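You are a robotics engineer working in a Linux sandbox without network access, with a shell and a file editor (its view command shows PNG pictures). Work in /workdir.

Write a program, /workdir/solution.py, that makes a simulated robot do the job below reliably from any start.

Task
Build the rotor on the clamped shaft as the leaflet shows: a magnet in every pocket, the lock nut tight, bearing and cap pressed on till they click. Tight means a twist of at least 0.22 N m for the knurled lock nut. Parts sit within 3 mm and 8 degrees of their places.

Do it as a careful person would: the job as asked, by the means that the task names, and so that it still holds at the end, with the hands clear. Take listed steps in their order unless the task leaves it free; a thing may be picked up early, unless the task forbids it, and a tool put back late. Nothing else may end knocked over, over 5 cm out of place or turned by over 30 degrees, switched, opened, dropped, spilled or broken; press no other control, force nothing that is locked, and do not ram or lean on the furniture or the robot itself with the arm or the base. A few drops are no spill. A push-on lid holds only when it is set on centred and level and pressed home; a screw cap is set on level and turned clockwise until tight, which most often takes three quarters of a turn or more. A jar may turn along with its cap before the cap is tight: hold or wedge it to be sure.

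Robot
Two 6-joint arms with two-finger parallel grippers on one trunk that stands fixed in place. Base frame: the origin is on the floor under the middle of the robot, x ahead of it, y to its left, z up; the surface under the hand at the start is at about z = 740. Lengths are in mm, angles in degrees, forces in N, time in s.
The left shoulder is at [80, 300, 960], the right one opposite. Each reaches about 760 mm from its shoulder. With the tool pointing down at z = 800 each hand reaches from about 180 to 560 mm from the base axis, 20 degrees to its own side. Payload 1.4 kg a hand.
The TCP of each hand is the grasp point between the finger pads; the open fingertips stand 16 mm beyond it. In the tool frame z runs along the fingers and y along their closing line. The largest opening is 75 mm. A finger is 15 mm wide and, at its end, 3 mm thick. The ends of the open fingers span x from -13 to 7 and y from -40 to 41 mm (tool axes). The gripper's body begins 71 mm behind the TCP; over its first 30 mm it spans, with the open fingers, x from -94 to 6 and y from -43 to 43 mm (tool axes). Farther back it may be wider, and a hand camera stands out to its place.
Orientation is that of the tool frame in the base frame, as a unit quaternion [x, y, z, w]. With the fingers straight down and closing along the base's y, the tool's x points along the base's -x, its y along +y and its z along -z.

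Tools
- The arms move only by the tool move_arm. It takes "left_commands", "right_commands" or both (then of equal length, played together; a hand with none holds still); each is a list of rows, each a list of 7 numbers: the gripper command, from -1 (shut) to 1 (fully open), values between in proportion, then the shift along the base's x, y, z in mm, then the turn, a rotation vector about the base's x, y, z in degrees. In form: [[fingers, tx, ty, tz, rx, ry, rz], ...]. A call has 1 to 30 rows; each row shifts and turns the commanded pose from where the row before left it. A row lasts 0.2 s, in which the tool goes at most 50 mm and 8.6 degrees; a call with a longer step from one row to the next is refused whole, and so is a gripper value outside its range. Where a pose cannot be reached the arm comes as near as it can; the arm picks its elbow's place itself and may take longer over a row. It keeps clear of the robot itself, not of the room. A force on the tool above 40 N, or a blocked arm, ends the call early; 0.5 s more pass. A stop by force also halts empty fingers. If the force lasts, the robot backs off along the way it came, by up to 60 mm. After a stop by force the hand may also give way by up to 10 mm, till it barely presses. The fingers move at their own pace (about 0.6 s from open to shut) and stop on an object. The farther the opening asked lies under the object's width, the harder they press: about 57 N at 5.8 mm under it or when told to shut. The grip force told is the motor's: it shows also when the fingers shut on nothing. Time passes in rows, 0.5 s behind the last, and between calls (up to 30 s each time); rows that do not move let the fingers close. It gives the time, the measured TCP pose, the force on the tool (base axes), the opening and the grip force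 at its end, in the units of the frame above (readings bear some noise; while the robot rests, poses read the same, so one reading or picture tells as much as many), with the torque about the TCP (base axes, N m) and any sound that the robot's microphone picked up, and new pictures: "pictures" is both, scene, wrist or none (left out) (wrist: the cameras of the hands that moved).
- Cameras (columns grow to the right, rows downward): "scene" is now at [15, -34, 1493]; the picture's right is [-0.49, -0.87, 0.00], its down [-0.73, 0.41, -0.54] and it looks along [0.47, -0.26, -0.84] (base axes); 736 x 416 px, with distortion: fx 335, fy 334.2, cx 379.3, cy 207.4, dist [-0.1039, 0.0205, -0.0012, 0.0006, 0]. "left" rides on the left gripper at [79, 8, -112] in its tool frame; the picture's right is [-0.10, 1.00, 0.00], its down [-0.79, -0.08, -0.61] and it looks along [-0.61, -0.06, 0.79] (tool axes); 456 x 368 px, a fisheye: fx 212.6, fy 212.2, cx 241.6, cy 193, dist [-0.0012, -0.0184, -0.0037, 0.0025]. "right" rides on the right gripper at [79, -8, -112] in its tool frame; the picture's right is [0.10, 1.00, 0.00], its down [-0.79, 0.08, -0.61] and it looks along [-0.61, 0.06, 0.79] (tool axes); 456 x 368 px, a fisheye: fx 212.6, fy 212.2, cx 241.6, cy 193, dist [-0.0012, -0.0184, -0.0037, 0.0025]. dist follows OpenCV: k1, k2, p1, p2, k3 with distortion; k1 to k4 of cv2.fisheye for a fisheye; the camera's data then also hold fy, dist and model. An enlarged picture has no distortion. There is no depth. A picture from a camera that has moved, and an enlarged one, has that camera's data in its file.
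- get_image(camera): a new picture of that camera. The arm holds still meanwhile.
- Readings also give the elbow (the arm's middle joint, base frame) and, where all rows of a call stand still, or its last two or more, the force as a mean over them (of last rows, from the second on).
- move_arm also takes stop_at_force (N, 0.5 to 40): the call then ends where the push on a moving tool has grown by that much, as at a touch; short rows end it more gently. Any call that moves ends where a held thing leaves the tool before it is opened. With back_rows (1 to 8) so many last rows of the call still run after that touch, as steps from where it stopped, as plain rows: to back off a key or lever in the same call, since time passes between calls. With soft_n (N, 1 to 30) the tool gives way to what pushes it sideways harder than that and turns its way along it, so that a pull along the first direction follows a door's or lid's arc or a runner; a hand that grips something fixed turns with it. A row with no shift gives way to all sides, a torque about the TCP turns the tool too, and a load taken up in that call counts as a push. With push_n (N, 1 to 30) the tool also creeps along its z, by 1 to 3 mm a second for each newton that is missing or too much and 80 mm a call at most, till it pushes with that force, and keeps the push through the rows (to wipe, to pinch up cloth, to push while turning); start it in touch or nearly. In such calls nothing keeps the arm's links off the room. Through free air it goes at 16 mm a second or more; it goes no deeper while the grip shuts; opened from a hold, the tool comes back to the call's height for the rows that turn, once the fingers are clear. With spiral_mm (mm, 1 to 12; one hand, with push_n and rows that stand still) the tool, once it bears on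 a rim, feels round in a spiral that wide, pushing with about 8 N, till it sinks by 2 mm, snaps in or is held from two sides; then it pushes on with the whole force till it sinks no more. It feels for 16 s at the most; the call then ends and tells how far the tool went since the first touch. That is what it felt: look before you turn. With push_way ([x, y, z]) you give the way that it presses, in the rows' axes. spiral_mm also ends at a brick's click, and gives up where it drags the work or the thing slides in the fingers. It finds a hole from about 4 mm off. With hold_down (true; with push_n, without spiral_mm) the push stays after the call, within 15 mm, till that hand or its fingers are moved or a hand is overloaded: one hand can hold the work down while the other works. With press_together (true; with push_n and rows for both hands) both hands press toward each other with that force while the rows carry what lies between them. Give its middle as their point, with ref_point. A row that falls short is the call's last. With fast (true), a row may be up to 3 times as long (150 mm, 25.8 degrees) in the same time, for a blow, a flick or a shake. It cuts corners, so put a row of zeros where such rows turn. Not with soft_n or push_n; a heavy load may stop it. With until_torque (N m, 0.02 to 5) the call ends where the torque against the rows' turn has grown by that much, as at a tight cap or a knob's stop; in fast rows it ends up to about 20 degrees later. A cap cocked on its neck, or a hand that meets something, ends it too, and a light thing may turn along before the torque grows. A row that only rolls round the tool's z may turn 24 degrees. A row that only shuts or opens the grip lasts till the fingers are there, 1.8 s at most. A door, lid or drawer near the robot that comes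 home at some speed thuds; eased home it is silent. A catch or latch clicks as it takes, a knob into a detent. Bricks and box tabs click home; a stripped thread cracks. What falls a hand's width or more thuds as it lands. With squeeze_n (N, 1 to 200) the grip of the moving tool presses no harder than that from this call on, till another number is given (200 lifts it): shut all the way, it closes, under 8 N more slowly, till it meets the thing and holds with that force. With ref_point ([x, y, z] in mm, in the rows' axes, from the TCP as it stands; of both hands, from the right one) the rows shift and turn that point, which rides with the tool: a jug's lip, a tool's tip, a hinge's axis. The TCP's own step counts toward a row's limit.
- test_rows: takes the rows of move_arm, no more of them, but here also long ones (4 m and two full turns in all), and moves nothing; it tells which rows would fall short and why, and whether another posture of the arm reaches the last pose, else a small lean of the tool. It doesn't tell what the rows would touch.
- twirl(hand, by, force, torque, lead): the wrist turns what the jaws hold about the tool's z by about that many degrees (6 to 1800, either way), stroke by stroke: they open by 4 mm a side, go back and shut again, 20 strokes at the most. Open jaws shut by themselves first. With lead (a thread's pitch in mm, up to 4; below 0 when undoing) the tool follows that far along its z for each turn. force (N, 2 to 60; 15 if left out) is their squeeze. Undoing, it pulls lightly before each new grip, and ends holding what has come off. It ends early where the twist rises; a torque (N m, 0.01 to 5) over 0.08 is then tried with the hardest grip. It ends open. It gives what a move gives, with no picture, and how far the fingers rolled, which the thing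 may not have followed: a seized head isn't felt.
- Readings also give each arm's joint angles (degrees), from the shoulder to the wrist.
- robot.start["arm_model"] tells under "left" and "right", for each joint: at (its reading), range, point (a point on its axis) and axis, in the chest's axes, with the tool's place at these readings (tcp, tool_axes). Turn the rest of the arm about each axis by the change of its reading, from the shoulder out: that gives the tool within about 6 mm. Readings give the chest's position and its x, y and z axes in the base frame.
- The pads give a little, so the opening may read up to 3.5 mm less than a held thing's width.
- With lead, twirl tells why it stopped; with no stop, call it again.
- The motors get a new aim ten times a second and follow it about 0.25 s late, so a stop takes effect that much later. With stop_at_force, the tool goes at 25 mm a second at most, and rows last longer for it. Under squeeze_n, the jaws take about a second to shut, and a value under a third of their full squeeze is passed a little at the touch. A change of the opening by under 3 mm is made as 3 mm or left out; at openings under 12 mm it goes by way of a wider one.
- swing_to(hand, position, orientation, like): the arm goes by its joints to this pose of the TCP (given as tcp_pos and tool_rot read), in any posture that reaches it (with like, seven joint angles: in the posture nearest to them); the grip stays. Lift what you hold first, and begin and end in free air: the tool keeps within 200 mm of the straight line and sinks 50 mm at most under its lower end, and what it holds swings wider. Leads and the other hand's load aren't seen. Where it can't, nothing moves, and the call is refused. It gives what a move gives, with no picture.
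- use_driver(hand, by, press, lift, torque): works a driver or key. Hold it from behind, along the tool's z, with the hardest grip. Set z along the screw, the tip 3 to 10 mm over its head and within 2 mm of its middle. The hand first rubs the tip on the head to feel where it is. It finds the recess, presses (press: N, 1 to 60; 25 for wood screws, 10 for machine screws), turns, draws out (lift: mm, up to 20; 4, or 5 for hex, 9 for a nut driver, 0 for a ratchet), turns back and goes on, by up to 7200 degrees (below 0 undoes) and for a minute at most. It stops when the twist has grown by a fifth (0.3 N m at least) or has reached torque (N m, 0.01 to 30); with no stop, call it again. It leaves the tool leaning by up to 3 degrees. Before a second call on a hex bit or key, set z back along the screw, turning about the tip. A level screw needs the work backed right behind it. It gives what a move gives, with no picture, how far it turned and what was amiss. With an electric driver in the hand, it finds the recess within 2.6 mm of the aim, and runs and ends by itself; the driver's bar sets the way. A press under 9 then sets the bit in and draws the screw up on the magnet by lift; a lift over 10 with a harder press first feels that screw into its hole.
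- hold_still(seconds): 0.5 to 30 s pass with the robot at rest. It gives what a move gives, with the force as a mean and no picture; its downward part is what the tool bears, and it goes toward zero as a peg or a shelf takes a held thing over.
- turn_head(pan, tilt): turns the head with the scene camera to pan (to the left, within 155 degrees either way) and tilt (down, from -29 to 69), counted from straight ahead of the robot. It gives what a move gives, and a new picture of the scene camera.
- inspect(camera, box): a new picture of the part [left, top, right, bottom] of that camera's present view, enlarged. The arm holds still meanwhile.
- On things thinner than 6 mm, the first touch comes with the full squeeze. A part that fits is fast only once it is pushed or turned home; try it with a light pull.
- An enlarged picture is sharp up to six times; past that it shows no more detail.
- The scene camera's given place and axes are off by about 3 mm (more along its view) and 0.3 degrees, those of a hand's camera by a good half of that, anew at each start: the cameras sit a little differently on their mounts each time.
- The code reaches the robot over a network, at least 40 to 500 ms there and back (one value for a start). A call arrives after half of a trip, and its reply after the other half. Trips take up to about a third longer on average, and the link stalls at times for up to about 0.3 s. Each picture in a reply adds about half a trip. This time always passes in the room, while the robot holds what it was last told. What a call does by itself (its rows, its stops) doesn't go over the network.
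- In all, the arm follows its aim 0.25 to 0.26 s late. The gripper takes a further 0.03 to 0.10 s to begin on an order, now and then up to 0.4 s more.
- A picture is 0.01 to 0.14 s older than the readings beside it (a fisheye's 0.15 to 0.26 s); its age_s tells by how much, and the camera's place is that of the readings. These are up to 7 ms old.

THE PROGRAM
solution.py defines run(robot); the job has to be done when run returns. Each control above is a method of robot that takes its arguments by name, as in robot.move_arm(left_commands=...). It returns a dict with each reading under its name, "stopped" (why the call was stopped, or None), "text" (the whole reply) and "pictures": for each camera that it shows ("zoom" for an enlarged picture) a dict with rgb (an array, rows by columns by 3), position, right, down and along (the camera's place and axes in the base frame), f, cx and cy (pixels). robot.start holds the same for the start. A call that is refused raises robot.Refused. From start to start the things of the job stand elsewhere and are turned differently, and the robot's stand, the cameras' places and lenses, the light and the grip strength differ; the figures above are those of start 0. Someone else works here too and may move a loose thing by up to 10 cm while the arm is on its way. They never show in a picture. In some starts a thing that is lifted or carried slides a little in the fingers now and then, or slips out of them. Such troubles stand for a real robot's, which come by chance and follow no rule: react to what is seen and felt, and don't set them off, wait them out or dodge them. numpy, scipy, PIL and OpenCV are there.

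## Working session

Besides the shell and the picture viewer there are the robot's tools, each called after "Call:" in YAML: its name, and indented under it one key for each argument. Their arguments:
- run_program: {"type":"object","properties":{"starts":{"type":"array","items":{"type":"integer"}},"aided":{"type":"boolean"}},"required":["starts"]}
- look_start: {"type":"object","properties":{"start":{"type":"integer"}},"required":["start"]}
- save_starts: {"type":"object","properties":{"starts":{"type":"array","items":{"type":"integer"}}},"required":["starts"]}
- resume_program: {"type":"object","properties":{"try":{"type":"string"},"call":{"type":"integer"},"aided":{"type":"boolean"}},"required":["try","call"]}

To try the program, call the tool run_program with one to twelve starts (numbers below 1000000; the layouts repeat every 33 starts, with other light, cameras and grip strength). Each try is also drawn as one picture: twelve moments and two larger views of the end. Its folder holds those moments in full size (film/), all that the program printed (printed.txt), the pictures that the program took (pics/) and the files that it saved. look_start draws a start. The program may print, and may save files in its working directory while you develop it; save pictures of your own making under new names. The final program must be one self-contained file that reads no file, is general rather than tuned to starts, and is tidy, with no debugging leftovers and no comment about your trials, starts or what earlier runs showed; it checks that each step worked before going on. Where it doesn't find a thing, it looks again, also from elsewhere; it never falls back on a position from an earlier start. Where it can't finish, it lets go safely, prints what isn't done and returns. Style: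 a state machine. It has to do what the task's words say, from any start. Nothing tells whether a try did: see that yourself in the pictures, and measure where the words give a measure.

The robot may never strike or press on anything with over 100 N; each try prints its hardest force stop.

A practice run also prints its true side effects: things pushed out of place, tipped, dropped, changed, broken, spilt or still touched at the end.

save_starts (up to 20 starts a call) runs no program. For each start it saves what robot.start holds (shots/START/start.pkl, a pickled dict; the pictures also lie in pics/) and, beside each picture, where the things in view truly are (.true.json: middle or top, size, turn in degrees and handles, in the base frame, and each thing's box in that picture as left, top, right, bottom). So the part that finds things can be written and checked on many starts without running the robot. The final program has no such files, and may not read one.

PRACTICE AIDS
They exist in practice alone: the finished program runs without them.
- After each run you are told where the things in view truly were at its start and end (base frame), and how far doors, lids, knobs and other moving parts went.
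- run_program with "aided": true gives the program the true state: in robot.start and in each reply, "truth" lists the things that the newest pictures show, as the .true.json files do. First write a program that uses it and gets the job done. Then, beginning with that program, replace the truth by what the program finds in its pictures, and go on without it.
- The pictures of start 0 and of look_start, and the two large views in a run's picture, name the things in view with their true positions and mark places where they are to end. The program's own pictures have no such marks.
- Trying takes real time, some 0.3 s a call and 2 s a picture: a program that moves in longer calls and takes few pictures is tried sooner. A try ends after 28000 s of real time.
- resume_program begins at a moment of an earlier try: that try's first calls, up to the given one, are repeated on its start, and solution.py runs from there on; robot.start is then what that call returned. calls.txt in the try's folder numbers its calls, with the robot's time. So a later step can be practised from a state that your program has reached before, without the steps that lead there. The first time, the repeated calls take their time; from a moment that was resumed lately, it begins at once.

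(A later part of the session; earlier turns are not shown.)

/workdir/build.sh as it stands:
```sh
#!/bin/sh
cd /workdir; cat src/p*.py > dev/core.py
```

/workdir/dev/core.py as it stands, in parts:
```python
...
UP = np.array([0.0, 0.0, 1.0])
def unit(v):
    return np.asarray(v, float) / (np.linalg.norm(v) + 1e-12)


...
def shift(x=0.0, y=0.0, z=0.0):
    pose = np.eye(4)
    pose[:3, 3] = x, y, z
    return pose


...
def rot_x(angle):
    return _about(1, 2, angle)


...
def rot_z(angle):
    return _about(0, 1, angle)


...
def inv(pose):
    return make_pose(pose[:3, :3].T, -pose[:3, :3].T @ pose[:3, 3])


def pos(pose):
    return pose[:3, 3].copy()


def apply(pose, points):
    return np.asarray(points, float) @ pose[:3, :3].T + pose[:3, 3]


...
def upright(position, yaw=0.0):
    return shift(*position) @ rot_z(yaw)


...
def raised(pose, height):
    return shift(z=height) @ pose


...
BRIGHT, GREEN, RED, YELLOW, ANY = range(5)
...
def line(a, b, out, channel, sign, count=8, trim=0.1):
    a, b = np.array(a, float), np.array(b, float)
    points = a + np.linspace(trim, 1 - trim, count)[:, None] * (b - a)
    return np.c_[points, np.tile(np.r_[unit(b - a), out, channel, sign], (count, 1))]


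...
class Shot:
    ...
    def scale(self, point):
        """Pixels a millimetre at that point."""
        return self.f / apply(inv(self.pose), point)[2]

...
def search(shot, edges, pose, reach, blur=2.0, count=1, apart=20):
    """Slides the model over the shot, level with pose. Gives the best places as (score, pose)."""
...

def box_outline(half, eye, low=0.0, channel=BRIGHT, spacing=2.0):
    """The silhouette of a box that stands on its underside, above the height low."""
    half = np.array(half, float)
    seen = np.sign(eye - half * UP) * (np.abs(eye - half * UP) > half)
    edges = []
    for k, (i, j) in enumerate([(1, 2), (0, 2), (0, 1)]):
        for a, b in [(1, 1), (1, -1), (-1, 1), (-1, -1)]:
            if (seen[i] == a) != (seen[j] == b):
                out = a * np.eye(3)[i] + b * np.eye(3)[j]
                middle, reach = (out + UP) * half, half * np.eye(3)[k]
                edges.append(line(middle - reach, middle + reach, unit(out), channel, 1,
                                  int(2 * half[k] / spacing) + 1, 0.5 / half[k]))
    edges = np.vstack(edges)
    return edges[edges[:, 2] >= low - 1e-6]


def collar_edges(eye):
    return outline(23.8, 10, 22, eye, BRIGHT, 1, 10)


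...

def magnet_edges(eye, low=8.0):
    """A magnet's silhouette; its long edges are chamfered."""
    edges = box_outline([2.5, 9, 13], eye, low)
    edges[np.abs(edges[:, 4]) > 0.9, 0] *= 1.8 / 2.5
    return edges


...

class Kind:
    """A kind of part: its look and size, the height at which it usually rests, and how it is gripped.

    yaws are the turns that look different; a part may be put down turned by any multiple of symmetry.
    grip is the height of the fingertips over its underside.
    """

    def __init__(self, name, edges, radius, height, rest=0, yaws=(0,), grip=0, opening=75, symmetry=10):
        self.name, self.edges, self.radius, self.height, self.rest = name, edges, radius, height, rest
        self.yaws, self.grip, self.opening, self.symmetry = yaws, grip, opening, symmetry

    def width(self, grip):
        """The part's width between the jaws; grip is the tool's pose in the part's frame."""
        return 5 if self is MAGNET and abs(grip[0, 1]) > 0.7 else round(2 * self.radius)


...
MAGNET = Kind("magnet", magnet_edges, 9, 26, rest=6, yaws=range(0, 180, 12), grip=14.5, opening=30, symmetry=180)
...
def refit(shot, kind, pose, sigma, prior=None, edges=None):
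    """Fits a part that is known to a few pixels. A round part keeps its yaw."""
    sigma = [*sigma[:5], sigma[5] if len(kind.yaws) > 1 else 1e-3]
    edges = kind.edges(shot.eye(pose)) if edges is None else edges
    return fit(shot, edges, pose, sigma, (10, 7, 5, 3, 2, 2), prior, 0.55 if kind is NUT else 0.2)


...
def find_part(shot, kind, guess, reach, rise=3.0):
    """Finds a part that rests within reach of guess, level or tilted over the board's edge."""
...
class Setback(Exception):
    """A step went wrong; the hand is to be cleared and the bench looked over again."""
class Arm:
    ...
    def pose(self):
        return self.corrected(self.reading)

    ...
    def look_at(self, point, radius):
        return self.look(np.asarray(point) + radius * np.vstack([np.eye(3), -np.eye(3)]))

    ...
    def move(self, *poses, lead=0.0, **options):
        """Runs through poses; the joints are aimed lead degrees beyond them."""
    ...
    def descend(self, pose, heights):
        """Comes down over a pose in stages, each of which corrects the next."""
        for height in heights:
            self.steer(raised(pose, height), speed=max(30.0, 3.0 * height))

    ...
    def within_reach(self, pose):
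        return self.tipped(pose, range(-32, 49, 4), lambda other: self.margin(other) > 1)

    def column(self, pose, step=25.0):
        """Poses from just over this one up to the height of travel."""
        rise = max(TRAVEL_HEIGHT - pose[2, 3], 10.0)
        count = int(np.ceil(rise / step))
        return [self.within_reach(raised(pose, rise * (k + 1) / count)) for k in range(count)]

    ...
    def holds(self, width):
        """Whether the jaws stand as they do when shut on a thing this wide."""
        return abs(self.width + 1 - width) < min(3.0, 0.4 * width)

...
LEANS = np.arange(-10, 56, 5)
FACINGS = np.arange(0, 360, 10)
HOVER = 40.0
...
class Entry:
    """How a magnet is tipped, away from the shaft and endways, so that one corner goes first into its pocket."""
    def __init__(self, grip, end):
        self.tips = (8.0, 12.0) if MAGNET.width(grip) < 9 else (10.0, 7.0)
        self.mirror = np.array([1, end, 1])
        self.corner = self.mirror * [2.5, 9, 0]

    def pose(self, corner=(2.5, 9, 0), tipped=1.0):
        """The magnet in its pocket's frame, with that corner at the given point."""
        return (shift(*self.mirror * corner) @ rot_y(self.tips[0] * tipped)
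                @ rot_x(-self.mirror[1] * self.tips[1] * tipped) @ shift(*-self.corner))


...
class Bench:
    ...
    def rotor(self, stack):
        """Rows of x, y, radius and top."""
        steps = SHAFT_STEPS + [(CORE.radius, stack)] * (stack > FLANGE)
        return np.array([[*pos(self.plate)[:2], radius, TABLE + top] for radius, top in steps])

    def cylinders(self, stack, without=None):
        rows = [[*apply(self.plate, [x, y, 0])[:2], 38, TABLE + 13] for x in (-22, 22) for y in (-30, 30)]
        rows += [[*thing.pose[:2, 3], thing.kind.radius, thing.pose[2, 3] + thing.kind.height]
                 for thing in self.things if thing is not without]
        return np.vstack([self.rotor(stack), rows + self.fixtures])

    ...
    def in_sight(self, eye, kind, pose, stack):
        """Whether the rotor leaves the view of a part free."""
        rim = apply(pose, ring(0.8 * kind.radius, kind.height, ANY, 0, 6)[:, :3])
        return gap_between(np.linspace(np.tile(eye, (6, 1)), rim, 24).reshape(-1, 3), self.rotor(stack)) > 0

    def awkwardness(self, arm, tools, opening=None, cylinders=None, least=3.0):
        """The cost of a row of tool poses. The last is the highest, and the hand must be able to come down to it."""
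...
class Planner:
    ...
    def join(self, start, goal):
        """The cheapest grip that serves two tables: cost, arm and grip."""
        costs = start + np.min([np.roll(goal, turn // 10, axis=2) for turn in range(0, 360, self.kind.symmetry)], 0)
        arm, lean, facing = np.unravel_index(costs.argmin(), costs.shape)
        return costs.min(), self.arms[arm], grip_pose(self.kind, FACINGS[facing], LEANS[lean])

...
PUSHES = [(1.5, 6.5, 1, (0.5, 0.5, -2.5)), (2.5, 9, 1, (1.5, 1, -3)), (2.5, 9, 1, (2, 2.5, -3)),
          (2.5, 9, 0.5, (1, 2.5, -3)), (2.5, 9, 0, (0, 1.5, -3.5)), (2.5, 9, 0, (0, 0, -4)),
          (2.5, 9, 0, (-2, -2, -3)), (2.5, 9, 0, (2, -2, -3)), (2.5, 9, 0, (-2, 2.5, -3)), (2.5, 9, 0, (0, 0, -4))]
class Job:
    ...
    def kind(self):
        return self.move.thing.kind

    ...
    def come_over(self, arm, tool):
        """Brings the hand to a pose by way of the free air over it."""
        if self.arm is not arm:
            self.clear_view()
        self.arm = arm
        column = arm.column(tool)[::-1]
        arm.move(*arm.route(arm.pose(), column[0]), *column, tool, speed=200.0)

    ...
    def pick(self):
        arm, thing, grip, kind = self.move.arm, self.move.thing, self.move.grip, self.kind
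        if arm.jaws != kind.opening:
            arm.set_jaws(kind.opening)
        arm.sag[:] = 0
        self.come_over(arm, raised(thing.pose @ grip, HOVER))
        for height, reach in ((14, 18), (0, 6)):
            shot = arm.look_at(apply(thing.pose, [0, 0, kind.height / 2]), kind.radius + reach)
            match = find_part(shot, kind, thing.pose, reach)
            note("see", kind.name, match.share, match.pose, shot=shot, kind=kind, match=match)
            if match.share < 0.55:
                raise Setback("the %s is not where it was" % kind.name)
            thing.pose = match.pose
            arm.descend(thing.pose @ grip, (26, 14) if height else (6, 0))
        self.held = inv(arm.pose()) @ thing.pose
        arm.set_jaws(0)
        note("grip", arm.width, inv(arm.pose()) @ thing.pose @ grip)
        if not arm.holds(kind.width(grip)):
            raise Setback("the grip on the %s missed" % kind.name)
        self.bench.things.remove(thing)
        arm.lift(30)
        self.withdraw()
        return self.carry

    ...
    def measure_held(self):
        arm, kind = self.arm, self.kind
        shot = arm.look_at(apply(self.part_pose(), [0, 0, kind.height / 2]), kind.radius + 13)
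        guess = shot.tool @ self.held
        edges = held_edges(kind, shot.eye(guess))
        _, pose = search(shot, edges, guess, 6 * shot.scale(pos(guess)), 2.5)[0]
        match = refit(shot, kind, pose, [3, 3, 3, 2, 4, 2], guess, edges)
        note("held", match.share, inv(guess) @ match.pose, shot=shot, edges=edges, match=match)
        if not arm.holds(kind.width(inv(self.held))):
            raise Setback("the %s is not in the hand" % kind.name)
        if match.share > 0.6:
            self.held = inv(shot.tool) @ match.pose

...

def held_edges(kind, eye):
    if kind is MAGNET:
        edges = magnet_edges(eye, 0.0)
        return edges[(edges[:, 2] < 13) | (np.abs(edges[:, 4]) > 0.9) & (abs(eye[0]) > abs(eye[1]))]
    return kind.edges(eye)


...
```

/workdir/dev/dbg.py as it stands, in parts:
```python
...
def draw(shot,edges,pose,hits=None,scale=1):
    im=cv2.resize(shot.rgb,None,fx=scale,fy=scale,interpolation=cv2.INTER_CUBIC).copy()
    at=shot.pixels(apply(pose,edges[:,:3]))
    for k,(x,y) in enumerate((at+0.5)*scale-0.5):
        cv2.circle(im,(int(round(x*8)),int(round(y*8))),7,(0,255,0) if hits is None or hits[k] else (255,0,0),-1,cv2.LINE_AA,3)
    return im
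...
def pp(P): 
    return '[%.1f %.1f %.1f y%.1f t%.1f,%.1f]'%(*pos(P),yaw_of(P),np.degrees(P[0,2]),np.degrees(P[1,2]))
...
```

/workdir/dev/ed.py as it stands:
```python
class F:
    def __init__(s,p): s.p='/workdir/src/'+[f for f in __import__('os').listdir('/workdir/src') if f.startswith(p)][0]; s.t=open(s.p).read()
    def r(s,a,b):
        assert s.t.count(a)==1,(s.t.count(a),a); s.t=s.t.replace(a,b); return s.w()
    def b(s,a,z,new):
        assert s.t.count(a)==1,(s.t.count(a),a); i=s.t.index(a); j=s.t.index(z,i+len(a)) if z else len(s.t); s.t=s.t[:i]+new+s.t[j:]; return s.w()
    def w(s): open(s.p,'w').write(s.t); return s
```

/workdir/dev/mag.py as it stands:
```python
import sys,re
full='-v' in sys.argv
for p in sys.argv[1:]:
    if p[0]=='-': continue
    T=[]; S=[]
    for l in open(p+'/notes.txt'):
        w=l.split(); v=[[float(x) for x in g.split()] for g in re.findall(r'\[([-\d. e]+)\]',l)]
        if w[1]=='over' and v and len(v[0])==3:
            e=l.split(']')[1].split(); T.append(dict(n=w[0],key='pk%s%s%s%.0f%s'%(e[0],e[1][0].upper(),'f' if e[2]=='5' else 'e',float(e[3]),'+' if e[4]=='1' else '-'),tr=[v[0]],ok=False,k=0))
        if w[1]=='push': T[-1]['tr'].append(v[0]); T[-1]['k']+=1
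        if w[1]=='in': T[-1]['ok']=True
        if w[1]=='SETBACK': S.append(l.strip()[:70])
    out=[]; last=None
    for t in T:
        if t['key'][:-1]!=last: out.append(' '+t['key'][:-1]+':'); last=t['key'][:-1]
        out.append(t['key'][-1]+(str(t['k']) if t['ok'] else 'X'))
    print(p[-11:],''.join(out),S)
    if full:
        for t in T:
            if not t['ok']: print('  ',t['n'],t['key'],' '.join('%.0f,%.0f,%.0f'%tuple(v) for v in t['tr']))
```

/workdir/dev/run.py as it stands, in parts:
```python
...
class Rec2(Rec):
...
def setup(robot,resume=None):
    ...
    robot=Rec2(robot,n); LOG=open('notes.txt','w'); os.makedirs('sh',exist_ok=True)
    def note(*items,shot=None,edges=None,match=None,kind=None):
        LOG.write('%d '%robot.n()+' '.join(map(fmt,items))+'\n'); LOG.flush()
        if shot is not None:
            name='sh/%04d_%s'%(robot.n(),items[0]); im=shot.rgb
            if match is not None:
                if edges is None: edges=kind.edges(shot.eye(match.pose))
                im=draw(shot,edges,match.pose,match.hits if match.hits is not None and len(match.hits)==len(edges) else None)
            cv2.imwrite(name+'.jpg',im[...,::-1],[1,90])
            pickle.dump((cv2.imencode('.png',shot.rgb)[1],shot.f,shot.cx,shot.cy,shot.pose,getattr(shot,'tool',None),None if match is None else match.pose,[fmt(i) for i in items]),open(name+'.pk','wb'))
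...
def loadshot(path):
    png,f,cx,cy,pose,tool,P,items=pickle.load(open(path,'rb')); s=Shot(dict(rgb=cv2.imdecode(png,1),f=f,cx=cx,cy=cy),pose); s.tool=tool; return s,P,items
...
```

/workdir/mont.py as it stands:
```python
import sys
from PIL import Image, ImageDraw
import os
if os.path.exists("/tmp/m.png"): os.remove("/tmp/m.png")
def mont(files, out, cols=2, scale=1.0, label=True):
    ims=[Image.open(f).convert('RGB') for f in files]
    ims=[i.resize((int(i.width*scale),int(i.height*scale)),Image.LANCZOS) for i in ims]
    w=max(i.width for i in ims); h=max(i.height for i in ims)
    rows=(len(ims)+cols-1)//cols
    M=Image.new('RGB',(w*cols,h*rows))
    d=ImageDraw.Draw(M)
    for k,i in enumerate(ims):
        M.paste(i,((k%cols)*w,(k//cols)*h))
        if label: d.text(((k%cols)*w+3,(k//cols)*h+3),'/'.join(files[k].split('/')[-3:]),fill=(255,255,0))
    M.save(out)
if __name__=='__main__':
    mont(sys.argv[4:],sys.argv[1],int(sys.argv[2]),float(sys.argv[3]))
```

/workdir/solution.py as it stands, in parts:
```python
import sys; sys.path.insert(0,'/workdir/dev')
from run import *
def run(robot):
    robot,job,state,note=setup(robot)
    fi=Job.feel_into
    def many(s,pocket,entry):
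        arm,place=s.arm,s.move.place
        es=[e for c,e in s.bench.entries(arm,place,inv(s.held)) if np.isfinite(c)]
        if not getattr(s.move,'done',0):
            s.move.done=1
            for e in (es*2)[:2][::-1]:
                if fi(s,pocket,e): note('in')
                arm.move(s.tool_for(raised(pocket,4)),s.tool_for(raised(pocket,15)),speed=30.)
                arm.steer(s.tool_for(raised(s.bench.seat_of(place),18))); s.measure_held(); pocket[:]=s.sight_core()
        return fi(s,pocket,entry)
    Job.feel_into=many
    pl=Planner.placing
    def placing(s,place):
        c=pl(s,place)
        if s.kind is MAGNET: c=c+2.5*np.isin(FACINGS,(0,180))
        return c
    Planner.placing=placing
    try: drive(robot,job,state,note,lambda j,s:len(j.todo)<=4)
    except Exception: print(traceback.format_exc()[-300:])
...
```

View /tmp/a.png

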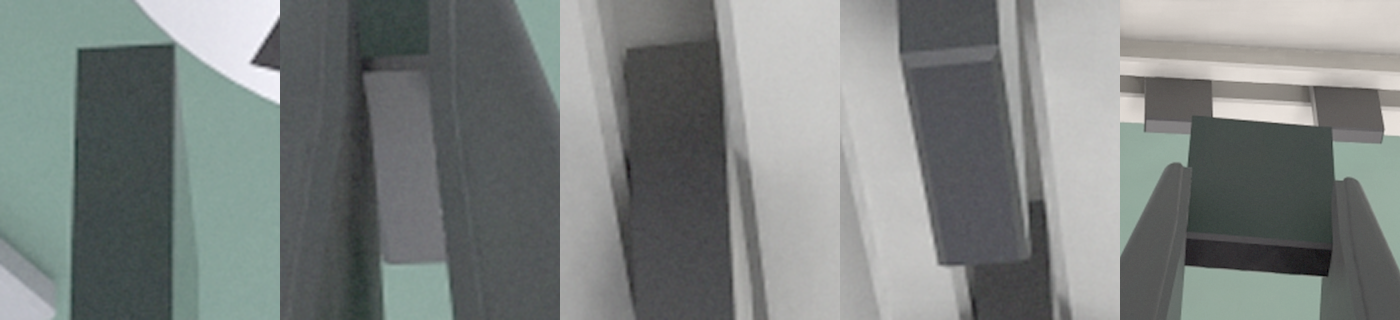

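```bash
cd /workdir/dev && python - <<'E'
from ed import F
f=F('p3')
f.b('def box_outline','def collar_edges','''def box_outline(half, eye, channel, spacing, grazing=0.0):
    """The silhouette of a box that stands on its underside. Faces seen at a grazing angle are left out of it."""
    half = np.array(half, float)
    eye = eye - half * UP
    seen = np.sign(eye) * (np.abs(eye) - half > grazing * np.linalg.norm(eye))
    edges = []
    for k, (i, j) in enumerate([(1, 2), (0, 2), (0, 1)]):
        for a, b in [(1, 1), (1, -1), (-1, 1), (-1, -1)]:
            if (seen[i] == a) != (seen[j] == b):
                out = a * np.eye(3)[i] + b * np.eye(3)[j]
                middle, reach = (out + UP) * half, half * np.eye(3)[k]
                edges.append(line(middle - reach, middle + reach, unit(out), channel, 1,
                                  max(6, int(2 * half[k] / spacing)), 0.5 / half[k]))
    return np.vstack(edges)


''')
f.b('def magnet_edges','class Kind','''def magnet_edges(eye, held=False):
    """What the fingers, or else the walls of the tray, leave in sight of a glossy magnet with a chamfered top."""
    edges = box_outline([2.5, 9, 13], eye, BRIGHT, 2.0, 0.15)
    top = edges[:, 2] == 26
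    edges[top, :3] -= 0.4 * edges[top, 6:9]
    across = np.abs(edges[:, 3:5] @ unit(eye[:2])) + np.abs(edges[:, 5]) < 0.5
    if held:
        edges[across, 9:] = ANY, 0
        return edges[across | (edges[:, 2] < 13)]
    return edges[(edges[:, 2] >= 8) | across & (np.abs(edges[:, 3]) > 0.9)]


def tray_edges(eye):
    return box_outline([67, 93.5, 7], eye, GREEN, 12.0)


''')
f=F('p7')
f.b('def held_edges','def note(','')
f.b('''        edges = held_edges(kind''','''        if not arm.holds(kind.width(inv''','''        edges = magnet_edges(shot.eye(guess), held=True) if kind is MAGNET else kind.edges(shot.eye(guess))
        _, shifted = search(shot, edges, guess, 7 * shot.scale(pos(guess)), 2.5)[0]
        match, other = (refit(shot, kind, pose, [3, 3, 3, 2, 2, 2], guess, edges) for pose in (guess, shifted))
        match = other if other.share > match.share + 0.04 else match
        note("held", match.share, inv(guess) @ match.pose, shot=shot, edges=edges, match=match)
''')
f.r('''        self.come_over(arm, raised(thing.pose @ grip, HOVER))
        for height, reach in ((14, 18), (0, 6)):''','''        self.come_over(arm, arm.within_reach(raised(thing.pose @ grip, 90 if kind is MAGNET else HOVER)))
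        for reach, heights in ((18, (HOVER, 26, 14)), (4, (6, 0))):''')
f.r('arm.descend(thing.pose @ grip, (26, 14) if height else (6, 0))','arm.descend(thing.pose @ grip, heights)')
F('p6').r('(8.0, 12.0) if MAGNET.width(grip) < 9 else (10.0, 7.0)','(16.0, 12.0) if MAGNET.width(grip) < 9 else (12.0, 7.0)')
E
../build.sh; python - <<'E'
from run import *
import glob
for f in sorted(glob.glob('../runs/045_start5/sh/*held.pk'))[-10:]:
    s,P,it=loadshot(f); o=''
    for d in ((0,0,0),(0,2,-1.5)):
        g=P@shift(*d); e=magnet_edges(s.eye(g),True); _,sh=search(s,e,g,7*s.scale(pos(g)),2.5)[0]
        m,m2=(refit(s,MAGNET,p,[3,3,3,2,2,2],g,e) for p in (g,sh)); b=m2 if m2.share>m.share+.04 else m
        o+=' %.2f %.2f %s'%(m.share,m2.share,pp(inv(s.tool)@b.pose@rot_x(180)))
    print(f[-12:-8],o,b.spread.round(1))
for f in sorted(glob.glob('../runs/045_start*/sh/*see.pk')):
    s,P,it=loadshot(f)
    if it[1]=='magnet': m=find_part(s,MAGNET,P,12); print(f[-18:-7],it[2],'%.2f'%m.share,pp(m.pose))
E
```

```text
0120  1.00 1.00 [1.4 -0.8 30.5 y179.7 t3.2,0.1] 0.43 1.00 [1.4 -0.8 30.5 y179.7 t3.2,0.2] [0.3 0.1 0.4 0.5 0.2 0.5]
0123  0.73 0.73 [0.4 -0.8 32.4 y179.8 t4.0,0.0] 0.37 0.73 [0.4 -0.8 32.4 y179.8 t4.0,0.0] [0.5 0.1 0.8 0.6 0.4 0.6]
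0136  0.63 0.63 [1.6 -0.8 31.3 y179.8 t5.1,0.1] 0.30 0.63 [1.6 -0.8 31.3 y179.8 t5.1,0.1] [0.3 0.1 0.4 0.5 0.5 0.6]
0149  0.60 0.60 [2.0 -0.8 31.2 y179.8 t6.0,0.0] 0.23 0.60 [1.6 -0.8 30.6 y179.8 t3.9,-0.0] [0.3 0.1 0.5 0.6 0.5 0.6]
0180  0.75 0.75 [4.4 1.7 34.3 y91.1 t24.3,1.3] 0.75 0.75 [7.9 1.8 31.5 y90.3 t24.4,-0.6] [0.3 0.4 0.2 2.  0.8 1.9]
0183  0.75 0.79 [5.1 1.7 32.6 y-88.1 t24.2,1.3] 0.75 0.75 [4.0 1.5 35.1 y-88.1 t24.3,1.5] [0.3 0.6 0.5 2.  0.6 1.8]
0198  0.54 0.67 [7.4 2.2 31.8 y-88.1 t24.4,1.9] 0.54 0.75 [6.6 2.2 32.9 y-88.3 t24.4,2.0] [0.3 0.5 0.2 2.  0.6 1.8]
0213  0.50 0.75 [6.3 2.3 32.9 y-88.4 t24.1,2.0] 0.96 0.71 [1.5 1.7 40.0 y-88.4 t24.5,1.9] [0.3 0.4 0.2 2.  0.5 1.7]
0225  0.75 0.71 [3.9 2.3 33.8 y-88.3 t24.1,2.9] 0.71 0.71 [3.3 2.2 35.3 y-88.2 t24.1,2.9] [0.3 1.3 1.2 2.  0.5 1.7]
0237  0.75 0.75 [3.4 2.2 34.5 y-87.1 t24.0,3.2] 0.79 0.79 [2.8 2.1 36.1 y-86.9 t24.0,3.2] [0.3 0.7 0.5 2.  0.5 1.8]
rt0/sh/0112 0.67 0.48 [411.2 107.3 750.5 y8.5 t0.0,0.0]
rt0/sh/0115 0.52 0.60 [411.5 106.7 754.2 y8.1 t0.2,0.0]
rt0/sh/0139 0.64 0.50 [409.2 112.8 746.7 y8.3 t-0.0,-0.0]
rt0/sh/0142 0.48 0.58 [410.8 107.5 753.0 y5.7 t0.2,0.0]
rt0/sh/0166 0.55 0.67 [410.5 113.3 749.2 y8.8 t-0.1,0.1]
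rt5/sh/0111 1.00 0.64 [401.3 12.9 747.3 y9.4 t0.0,-0.1]
rt5/sh/0114 0.86 0.64 [399.7 12.9 749.5 y9.2 t0.0,-0.1]
rt5/sh/0171 0.64 0.62 [487.3 173.2 747.2 y8.6 t-0.2,-0.1]
rt5/sh/0174 0.58 0.79 [483.5 184.8 753.0 y9.7 t0.4,0.1]
```

```bash
cd /workdir/dev && cat > /tmp/t.py <<'E'
import sys; sys.path.insert(0,'/workdir/dev')
from run import *
ims=[]
for f in ('5/sh/0111_see','5/sh/0171_see','0/sh/0112_see','5/sh/0237_held','5/sh/0149_held'):
    s,P,it=loadshot('../runs/045_start%s.pk'%f)
    if 'held' in f: e=magnet_edges(s.eye(P),True); m=refit(s,MAGNET,P,[3,3,3,2,2,2],P,e)
    else: m=find_part(s,MAGNET,P,12); e=magnet_edges(s.eye(m.pose))
    s.rgb=(255*(s.rgb/255.)**0.55).astype(np.uint8)
    ims.append(draw(s,e,m.pose,m.hits if len(m.hits)==len(e) else None)[:,90:370]); print(s.eye(P).round())
cv2.imwrite('/tmp/a.png',np.hstack(ims)[...,::-1])
E
python /tmp/t.py
```

```text
[-89. -10. 178.]
[ 11. 113. 148.]
[   7. -116.  141.]
[  -6. -127.  103.]
[-91.  -7. 138.]
```

View /tmp/a.png

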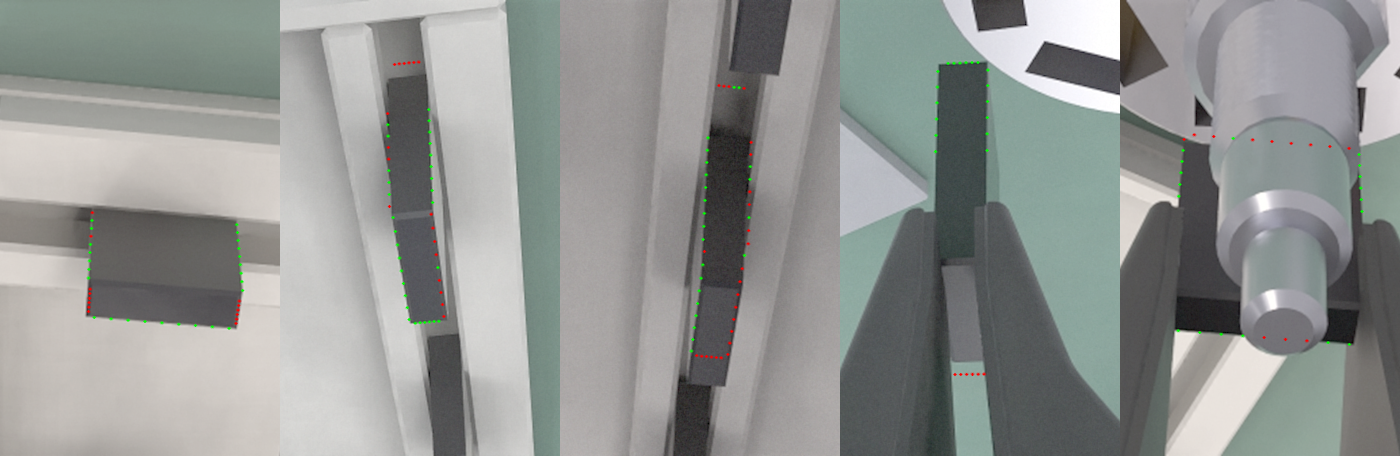

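```bash
cd /workdir/dev && python - <<'E'
from ed import F
f=F('p3')
f.b('''    """What the fingers, or else''','''    across =''','''    """What the fingers, or else the tray's walls, leave in sight of a glossy magnet with chamfered ends."""
    edges = box_outline([2.5, 9, 13], eye, BRIGHT, 2.0, 0.15)
    out, sight = np.sign(edges[:, 6:9]), eye - edges[:, :3]
    steep = np.abs(sight[:, 2:]) > np.abs((sight * out)[:, :2].sum(1, keepdims=True))
    edges[:, :3] -= 0.7 * np.abs(out[:, 2:]) * out * np.where(steep, UP, 1 - UP)
''')
E
../build.sh; cat > /tmp/t.py <<'E'
import sys; sys.path.insert(0,'/workdir/dev')
from run import *
import glob
for f in sorted(glob.glob('../runs/045_start5/sh/*held.pk'))[-10:]:
    s,P,it=loadshot(f); o=''
    for d in ((0,0,0),(0,2,-1.5)):
        g=P@shift(*d); e=magnet_edges(s.eye(g),True); _,sh=search(s,e,g,7*s.scale(pos(g)),2.5)[0]
        m,m2=(refit(s,MAGNET,p,[3,3,3,2,2,2],g,e) for p in (g,sh)); b=m2 if m2.share>m.share+.04 else m
        o+=' %.2f %.2f %s'%(m.share,m2.share,pp(inv(s.tool)@b.pose@rot_x(180)))
    print(f[-12:-8],o)
for f in sorted(glob.glob('../runs/045_start5/sh/*see.pk')):
    s,P,it=loadshot(f)
    if it[1]=='magnet': m=find_part(s,MAGNET,P,12); print(f[-18:-7],it[2],'%.2f'%m.share,pp(m.pose))
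E
python /tmp/t.py
```

```text
0120  1.00 1.00 [1.6 -0.8 31.0 y179.8 t4.6,-0.0] 0.53 1.00 [1.6 -0.8 31.0 y179.8 t4.6,0.0]
0123  0.70 0.70 [1.2 -0.8 31.8 y179.8 t5.0,-0.0] 0.33 0.70 [0.4 -0.8 33.4 y179.8 t5.8,-0.0]
0136  0.60 0.60 [1.9 -0.9 31.5 y180.0 t6.1,-0.2] 0.27 0.60 [1.8 -0.9 31.5 y180.0 t6.1,-0.2]
0149  0.60 0.60 [1.9 -0.8 31.0 y179.8 t5.3,0.0] 0.27 0.60 [1.8 -0.8 31.0 y179.8 t5.3,0.0]
0180  0.75 0.75 [4.6 1.7 34.9 y91.0 t24.4,1.3] 0.67 0.71 [9.1 1.7 29.8 y89.8 t24.4,-1.6]
0183  0.71 0.71 [5.8 1.8 32.3 y-88.5 t24.2,1.1] 0.67 0.67 [4.6 1.6 34.9 y-88.1 t24.2,1.5]
0198  0.50 0.75 [7.9 2.4 31.1 y-88.4 t24.4,2.1] 0.58 0.92 [5.3 2.0 34.9 y-88.4 t24.5,2.3]
0213  0.50 0.67 [7.6 2.5 31.1 y-88.4 t23.9,1.9] 0.71 0.67 [3.5 2.0 36.4 y-88.9 t24.1,2.0]
0225  0.79 0.54 [3.3 2.2 36.3 y-88.4 t24.1,2.7] 0.79 0.79 [3.2 2.2 36.5 y-88.3 t24.1,2.7]
0237  0.79 0.79 [3.9 2.2 34.7 y-87.2 t24.0,3.0] 0.75 1.00 [2.1 2.0 38.7 y-86.8 t23.8,3.1]
rt5/sh/0111 1.00 0.95 [401.3 13.0 747.2 y9.4 t0.0,-0.2]
rt5/sh/0114 0.86 0.87 [400.9 13.4 747.6 y9.2 t0.0,-0.1]
rt5/sh/0171 0.64 0.88 [487.7 169.1 743.3 y9.1 t-0.2,0.1]
rt5/sh/0174 0.58 0.73 [484.2 178.2 745.1 y8.5 t-0.2,-0.1]
```

```bash
cd /workdir/dev && python - <<'E'
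from ed import F
f=F('p7')
f.b('''        match, other = (refit''','''        note("held"''','''        ray = unit(pos(guess) - pos(shot.pose))
        starts = [guess] + [shift(*farther * ray) @ shifted for farther in (-4, 0, 4)]
        match = max((refit(shot, kind, pose, [3, 3, 3, 2, 2, 2], guess, edges) for pose in starts),
                    key=lambda match: match.share - 0.015 * np.linalg.norm(pos(match.pose) - pos(guess)))
''')
E
../build.sh
```

```text
(no output)
```

Call:
run_program:
  starts: [0,5]

```text
start 0: the program ran to its end; ended at 1287 s after 846 calls; force stops 0; side effects: none; picture: runs/046_start0/film.png
truly, at the start (base frame, mm): balance disc middle [652.0, -313.0, 759.0], turned -107.0 degrees; rotor core middle [558.0, 27.0, 753.0], turned -82.0 degrees; magnet block middle [341.0, 199.0, 759.0], turned -82.0 degrees; magnet block middle [348.0, 153.0, 759.0], turned -82.0 degrees; magnet block middle [354.0, 108.0, 759.0], turned -82.0 degrees; magnet block middle [361.0, 62.0, 759.0], turned -82.0 degrees; magnet block middle [395.0, 207.0, 759.0], turned -82.0 degrees; magnet block middle [402.0, 161.0, 759.0], turned -82.0 degrees; balance disc middle [625.0, -404.0, 759.0], turned -107.0 degrees; rotor core middle [614.0, -528.0, 758.0], turned -132.0 degrees; magnet block middle [409.0, 116.0, 759.0], turned -82.0 degrees; magnet block middle [415.0, 70.0, 759.0], turned -82.0 degrees; magnet block middle [450.0, 215.0, 759.0], turned -82.0 degrees; magnet block middle [456.0, 169.0, 759.0], turned -82.0 degrees; magnet block middle [463.0, 124.0, 759.0], turned -82.0 degrees; magnet block middle [470.0, 78.0, 759.0], turned -82.0 degrees
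truly, at the end (base frame, mm): balance disc middle [505.0, -80.0, 787.0], turned -141.0 degrees; rotor core middle [505.0, -80.0, 802.0], turned -90.0 degrees; magnet block middle [516.0, -99.0, 802.0], turned -149.0 degrees; magnet block middle [483.0, -81.0, 827.0], turned -86.0 degrees; magnet block middle [495.0, -100.0, 827.0], turned 153.0 degrees; magnet block middle [517.0, -99.0, 827.0], turned -147.0 degrees; magnet block middle [483.0, -80.0, 802.0], turned -89.0 degrees; magnet block middle [527.0, -80.0, 827.0], turned -88.0 degrees; balance disc middle [625.0, -404.0, 759.0], turned -107.0 degrees; rotor core middle [505.0, -80.0, 828.0], turned -88.0 degrees; magnet block middle [494.0, -61.0, 802.0], turned -149.0 degrees; magnet block middle [493.0, -62.0, 827.0], turned -147.0 degrees; magnet block middle [494.0, -99.0, 802.0], turned -29.0 degrees; magnet block middle [515.0, -60.0, 827.0], turned -27.0 degrees; magnet block middle [516.0, -61.0, 802.0], turned -30.0 degrees; magnet block middle [527.0, -80.0, 802.0], turned -90.0 degrees
left 4 setbacks 0

start 5: the program ran to its end; ended at 982 s after 604 calls; force stops 0; side effects: none; picture: runs/046_start5/film.png
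truly, at the start (base frame, mm): balance disc middle [521.0, -267.0, 759.0], turned -90.0 degrees; rotor core middle [313.0, -110.0, 753.0], turned -64.0 degrees; magnet block middle [381.0, 150.0, 759.0], turned -81.0 degrees; magnet block middle [388.0, 105.0, 759.0], turned -81.0 degrees; magnet block middle [395.0, 60.0, 759.0], turned -81.0 degrees; magnet block middle [403.0, 14.0, 759.0], turned -81.0 degrees; magnet block middle [435.0, 159.0, 759.0], turned -81.0 degrees; magnet block middle [443.0, 114.0, 759.0], turned -81.0 degrees; balance disc middle [521.0, -362.0, 759.0], turned -90.0 degrees; rotor core middle [390.0, -429.0, 756.0], turned -120.0 degrees; magnet block middle [450.0, 68.0, 759.0], turned -81.0 degrees; magnet block middle [457.0, 23.0, 759.0], turned -81.0 degrees; magnet block middle [490.0, 168.0, 759.0], turned -81.0 degrees; magnet block middle [497.0, 122.0, 759.0], turned -81.0 degrees; magnet block middle [504.0, 77.0, 759.0], turned -81.0 degrees; magnet block middle [511.0, 32.0, 759.0], turned -81.0 degrees
truly, at the end (base frame, mm): balance disc middle [455.0, -80.0, 787.0], turned -69.0 degrees; rotor core middle [455.0, -80.0, 802.0], turned -89.0 degrees; magnet block middle [467.0, -99.0, 802.0], turned -148.0 degrees; magnet block middle [477.0, -80.0, 802.0], turned -89.0 degrees; magnet block middle [442.0, -61.0, 827.0], turned -148.0 degrees; magnet block middle [443.0, -61.0, 802.0], turned 32.0 degrees; magnet block middle [435.0, 159.0, 759.0], turned -81.0 degrees; magnet block middle [444.0, -100.0, 802.0], turned -28.0 degrees; balance disc middle [521.0, -362.0, 759.0], turned -90.0 degrees; rotor core middle [455.0, -80.0, 828.0], turned -87.0 degrees; magnet block middle [449.0, 68.0, 759.0], turned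 -81.0 degrees; magnet block middle [457.0, 23.0, 759.0], turned -81.0 degrees; magnet block middle [489.0, 168.0, 759.0], turned -81.0 degrees; magnet block middle [466.0, -61.0, 802.0], turned -28.0 degrees; magnet block middle [433.0, -81.0, 802.0], turned -88.0 degrees; magnet block middle [511.0, 31.0, 759.0], turned -81.0 degrees
left 9 setbacks 3
```

```bash
cd /workdir && python dev/mag.py -v runs/046_start0 runs/046_start5 | cut -c1-420; grep "see magnet" runs/046_start*/notes.txt | awk '{printf "%s ",$4}'; echo; grep -h " held" runs/046_start*/notes.txt | awk '{printf "%s ",$3}'
```

```text
/046_start0  pk5Rf25:-6+6+6 pk2Rf31:-6+6+6 pk4Lf31:+6 pk4Lf32:+6+6 pk1Lf37:-6-6 pk1Lf38:-6 pk0Lf36:-6 pk0Lf37:+6 pk0Lf38:+6 pk3Re24:-6-6-6 pk2Rf14:-6-6-6 pk1Rf14:-6 pk1Rf15:+6 pk1Rf14:+6 pk5Rf14:+6+6+6 pk0Rf20:-6+6 pk0Rf19:+6 pk4Lf31:+6+6+6 pk3Re29:-6-6-6 []
/046_start5  pk5Re5:-6 pk5Re6:+6 pk5Re5:+6 pk0Lf25:-6+6+6 pk4Lf25:+6+6 pk4Lf24:+6 pk1Lf25:-6-6-6 pk2Rf25:-6+6 pk2Rf24:+6 pk3Re15:-6-6-6 pk5Rf8:+6 pk5Rf9:+6+6 ['558 SETBACK the magnet is not where it was', '581 SETBACK the magnet is not where it was', '604 SETBACK the magnet is not where it was']
0.81 0.71 0.90 0.94 0.88 0.79 0.90 0.79 0.90 0.92 0.79 1.00 0.81 0.58 0.83 0.79 0.73 0.83 0.90 0.85 0.90 0.96 1.00 1.00 0.82 0.90 0.90 0.85 0.85 0.94 0.90 0.81 0.62 0.88 0.87 0.74 0.71 0.85 0.60 0.04 0.54 0.44 
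0.87 0.96 1.00 1.00 1.00 1.00 0.88 0.96 1.00 1.00 1.00 0.96 0.96 0.96 0.96 0.96 0.96 0.92 1.00 0.96 1.00 0.96 1.00 0.96 1.00 0.83 0.73 0.77 1.00 1.00 1.00 1.00 0.92 0.96 1.00 0.96 0.96 0.92 0.96 0.96 0.96 0.92 1.00 0.96 0.92 0.92 0.96 0.92 0.96 0.96 1.00 1.00 0.93 0.87 0.96 0.93 0.99 1.00 0.80 0.70 0.67 0.67 1.00 1.00 1.00 1.00 1.00 0.88 0.88 1.00 0.83 1.00 1.00 1.00 1.00 1.00 0.92 0.88 1.00 0.70 0.67 0.57 1.00 1.00 1.00 0.96 0.92 0.92 
```

```bash
cd /workdir && awk '$1>=540' runs/046_start5/notes.txt | grep "see\|plan\|SETB" | cut -c1-140; python mont.py /tmp/a.png 4 0.7 $(ls runs/046_start5/sh/*see.jpg | tail -4)
```

```text
551 plan magnet 4.13 right [-0.0 -2.6 32.1 y-90.0 t0.0,14.8] [456.3 19.5 746.0 y9.0 t-0.0,0.1] 2 False
554 see magnet 0.60 [452.3 2.9 748.9 y8.8 t-0.0,-0.0]
558 see magnet 0.04 [454.8 5.9 748.9 y8.9 t-0.0,-0.0]
558 SETBACK the magnet is not where it was
577 plan magnet 4.13 right [-0.0 -2.6 32.1 y-90.0 t0.0,14.8] [455.8 19.5 746.0 y9.0 t-0.0,0.0] 2 False
581 see magnet 0.54 [455.3 6.7 746.1 y11.5 t0.2,0.0]
581 SETBACK the magnet is not where it was
600 plan magnet 4.13 right [-0.0 -2.6 32.1 y-90.0 t0.0,14.8] [455.9 19.5 746.0 y9.1 t-0.0,0.0] 2 False
604 see magnet 0.44 [456.5 25.7 746.6 y5.7 t0.1,0.0]
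604 SETBACK the magnet is not where it was
```

View /tmp/a.png

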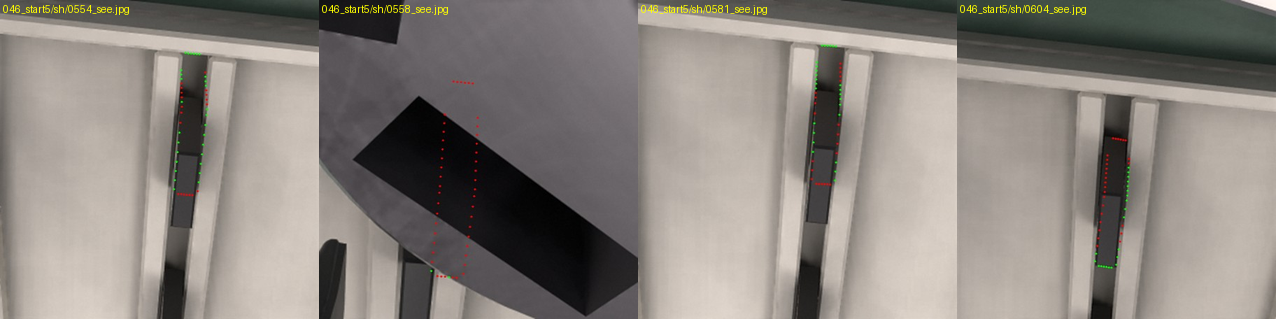

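```bash
cd /workdir/dev && python - <<'E'
from ed import F
f=F('p3')
f.b('''    if held:
        edges[across''','''def tray_edges''','''    if held:
        edges[across, 9:] = ANY, 0
        return edges[across | (edges[:, 2] < 13)]
    if abs(eye[0]) > 0.15 * np.linalg.norm(eye):
        return edges[edges[:, 2] >= 8]
    way = np.sign(eye[1])
    edges[across & (edges[:, 2] > 13), 10] = 0
    return np.vstack([edges[across | (edges[:, 2] >= 8)],
                      line([-2, 9 * way, 25.3], [2, 9 * way, 25.3], [0, way, 0], BRIGHT, -1)])


''')
E
../build.sh; cat > /tmp/t.py <<'E'
import sys; sys.path.insert(0,'/workdir/dev')
from run import *
import glob,re
for r in ('046_start0','046_start5'):
  o=[]
  for l in open('../runs/%s/notes.txt'%r):
    w=l.split()
    if w[1]=='plan' and w[2]=='magnet':
        g=re.findall(r'\[([-\d.]+) ([-\d.]+) ([-\d.]+) y([-\d.]+)',l)[1]; G=upright([float(x) for x in g[:3]],float(g[3])); first=True
    if w[1]=='see' and w[2]=='magnet':
        s,P,it=loadshot('../runs/%s/sh/%04d_see.pk'%(r,int(w[0])))
        if first: G0=G
        m=find_part(s,MAGNET,G,18 if first else 4); G=m.pose
        o.append(('| ' if first else '')+'%.2f(%.0f,%.0f,%.0f)'%(m.share,*pos(inv(G0)@m.pose))); first=False
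  print(r,' '.join(o))
E
python /tmp/t.py
```

```text
046_start0 | 0.71(-2,4,2) 0.80(-3,6,-0) | 0.71(-3,0,2) 0.86(-4,2,4) | 0.88(-3,5,-1) 0.91(-5,7,-1) | 0.91(-2,7,-2) 0.91(-6,7,-2) | 0.91(-3,8,-1) 0.95(-7,8,0) | 0.79(-3,0,-3) 1.00(-4,2,1) | 0.48(-4,-7,1) 0.66(-5,-7,2) | 0.75(-4,3,0) 0.77(-5,3,1) | 0.62(-4,2,2) 0.75(-5,1,2) | 0.77(-5,3,3) 0.73(-5,3,2) | 0.86(-4,7,-2) 0.93(-6,7,-2) | 1.00(-2,2,3) 1.00(-4,2,3)
046_start5 | 0.82(2,2,2) 0.90(0,1,2) | 0.91(0,4,-3) 0.91(-3,2,-2) | 0.86(-1,4,-5) 0.95(-3,4,-3) | 0.91(-2,5,-3) 0.91(-4,4,-2) | 0.66(2,10,-2) 0.75(1,5,6) | 0.87(-1,-1,-1) 0.74(2,2,-1) | 0.61(2,4,1) 0.73(0,3,4) | 0.54(-7,-16,3) 0.04(-4,-13,3) | 0.45(-2,15,-0) | 0.39(3,-4,2)
```

```bash
cd /workdir/dev && python - <<'E'
from ed import F
f=F('p6')
f.r('return np.vstack([self.rotor(stack), rows + self.fixtures])','return np.vstack([self.rotor(stack) + [0, 0, 5, 3], rows + self.fixtures])')
f.r('''    def seat_of(self, place):''','''    def viewpoint(self, arm, thing, grip):
        """A pose over a thing from which to look at it. A magnet is hard to make out edge-on."""
        if thing.kind is not MAGNET:
            return raised(thing.pose @ grip, HOVER)
        for turn in (45, -45, 30, -30) if MAGNET.width(grip) < 9 else ():
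            views = [raised(thing.pose @ rot_z(part * turn) @ grip, 75) for part in (0.3, 0.6, 1)]
            if (np.isfinite(self.awkwardness(arm, views, MAGNET.opening, self.cylinders(self.stack), 6.0))
                    and self.in_sight(pos(views[-1] @ arm.mount), MAGNET, thing.pose, self.stack)):
                return views[-1]
        return arm.within_reach(raised(thing.pose @ grip, 75))

    def seat_of(self, place):''')
f.r('''        return costs + (((LEANS - 10) / 15) ** 2 + 6 * (LEANS > 35))[:, None]''','''        by_edges = self.kind is MAGNET and np.isin(FACINGS, (0, 180))
        return costs + (((LEANS - 10) / 15) ** 2 + 6 * (LEANS > 35))[:, None] + 2.5 * by_edges''')
f=F('p7')
f.b('''        self.come_over(arm, arm.within_reach(raised(thing.pose''','''        self.held = inv(arm.pose()) @ thing.pose''','''        self.come_over(arm, self.bench.viewpoint(arm, thing, grip))
        if not self.sight_thing(thing, 18, 3.0):
            raise Setback("the %s is not where it was" % kind.name)
        arm.move(*arm.column(thing.pose @ grip, 20.0)[2:3], speed=150.0) if kind is MAGNET else None
        arm.descend(thing.pose @ grip, (HOVER, 26, 14))
        self.sight_thing(thing, 5, 1.5)
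        arm.descend(thing.pose @ grip, (6, 0))
''')
f.r('''        arm.move(*arm.column(thing.pose @ grip, 20.0)[2:3], speed=150.0) if kind is MAGNET else None
''','''        if kind is MAGNET:
            arm.move(arm.within_reach(raised(thing.pose @ grip, 75)))
''')
f.r('''    def pick(self):''','''    def sight_thing(self, thing, reach, rise):
        """Corrects a thing's pose by the hand camera. Tells whether the thing was seen."""
        kind = thing.kind
        shot = self.arm.look_at(apply(thing.pose, [0, 0, kind.height / 2]), kind.radius + reach + 2)
        match = find_part(shot, kind, thing.pose, reach, rise)
        note("see", kind.name, match.share, inv(thing.pose) @ match.pose, shot=shot, kind=kind, match=match)
        if match.share > 0.55:
            thing.pose = match.pose
        return match.share > 0.55

    def pick(self):''')
f.r('*column, tool, speed=200.0)','*column, tool, speed=200.0, rest=1)')
E
python - <<'E'
s=open('/workdir/solution.py').read()
open('/workdir/dev/sol_many.py','w').write(s)
E
cp ../runs/041_start0/solution.py sol_full.py; cp sol_full.py ../solution.py; ../build.sh
```

```text
(no output)
```

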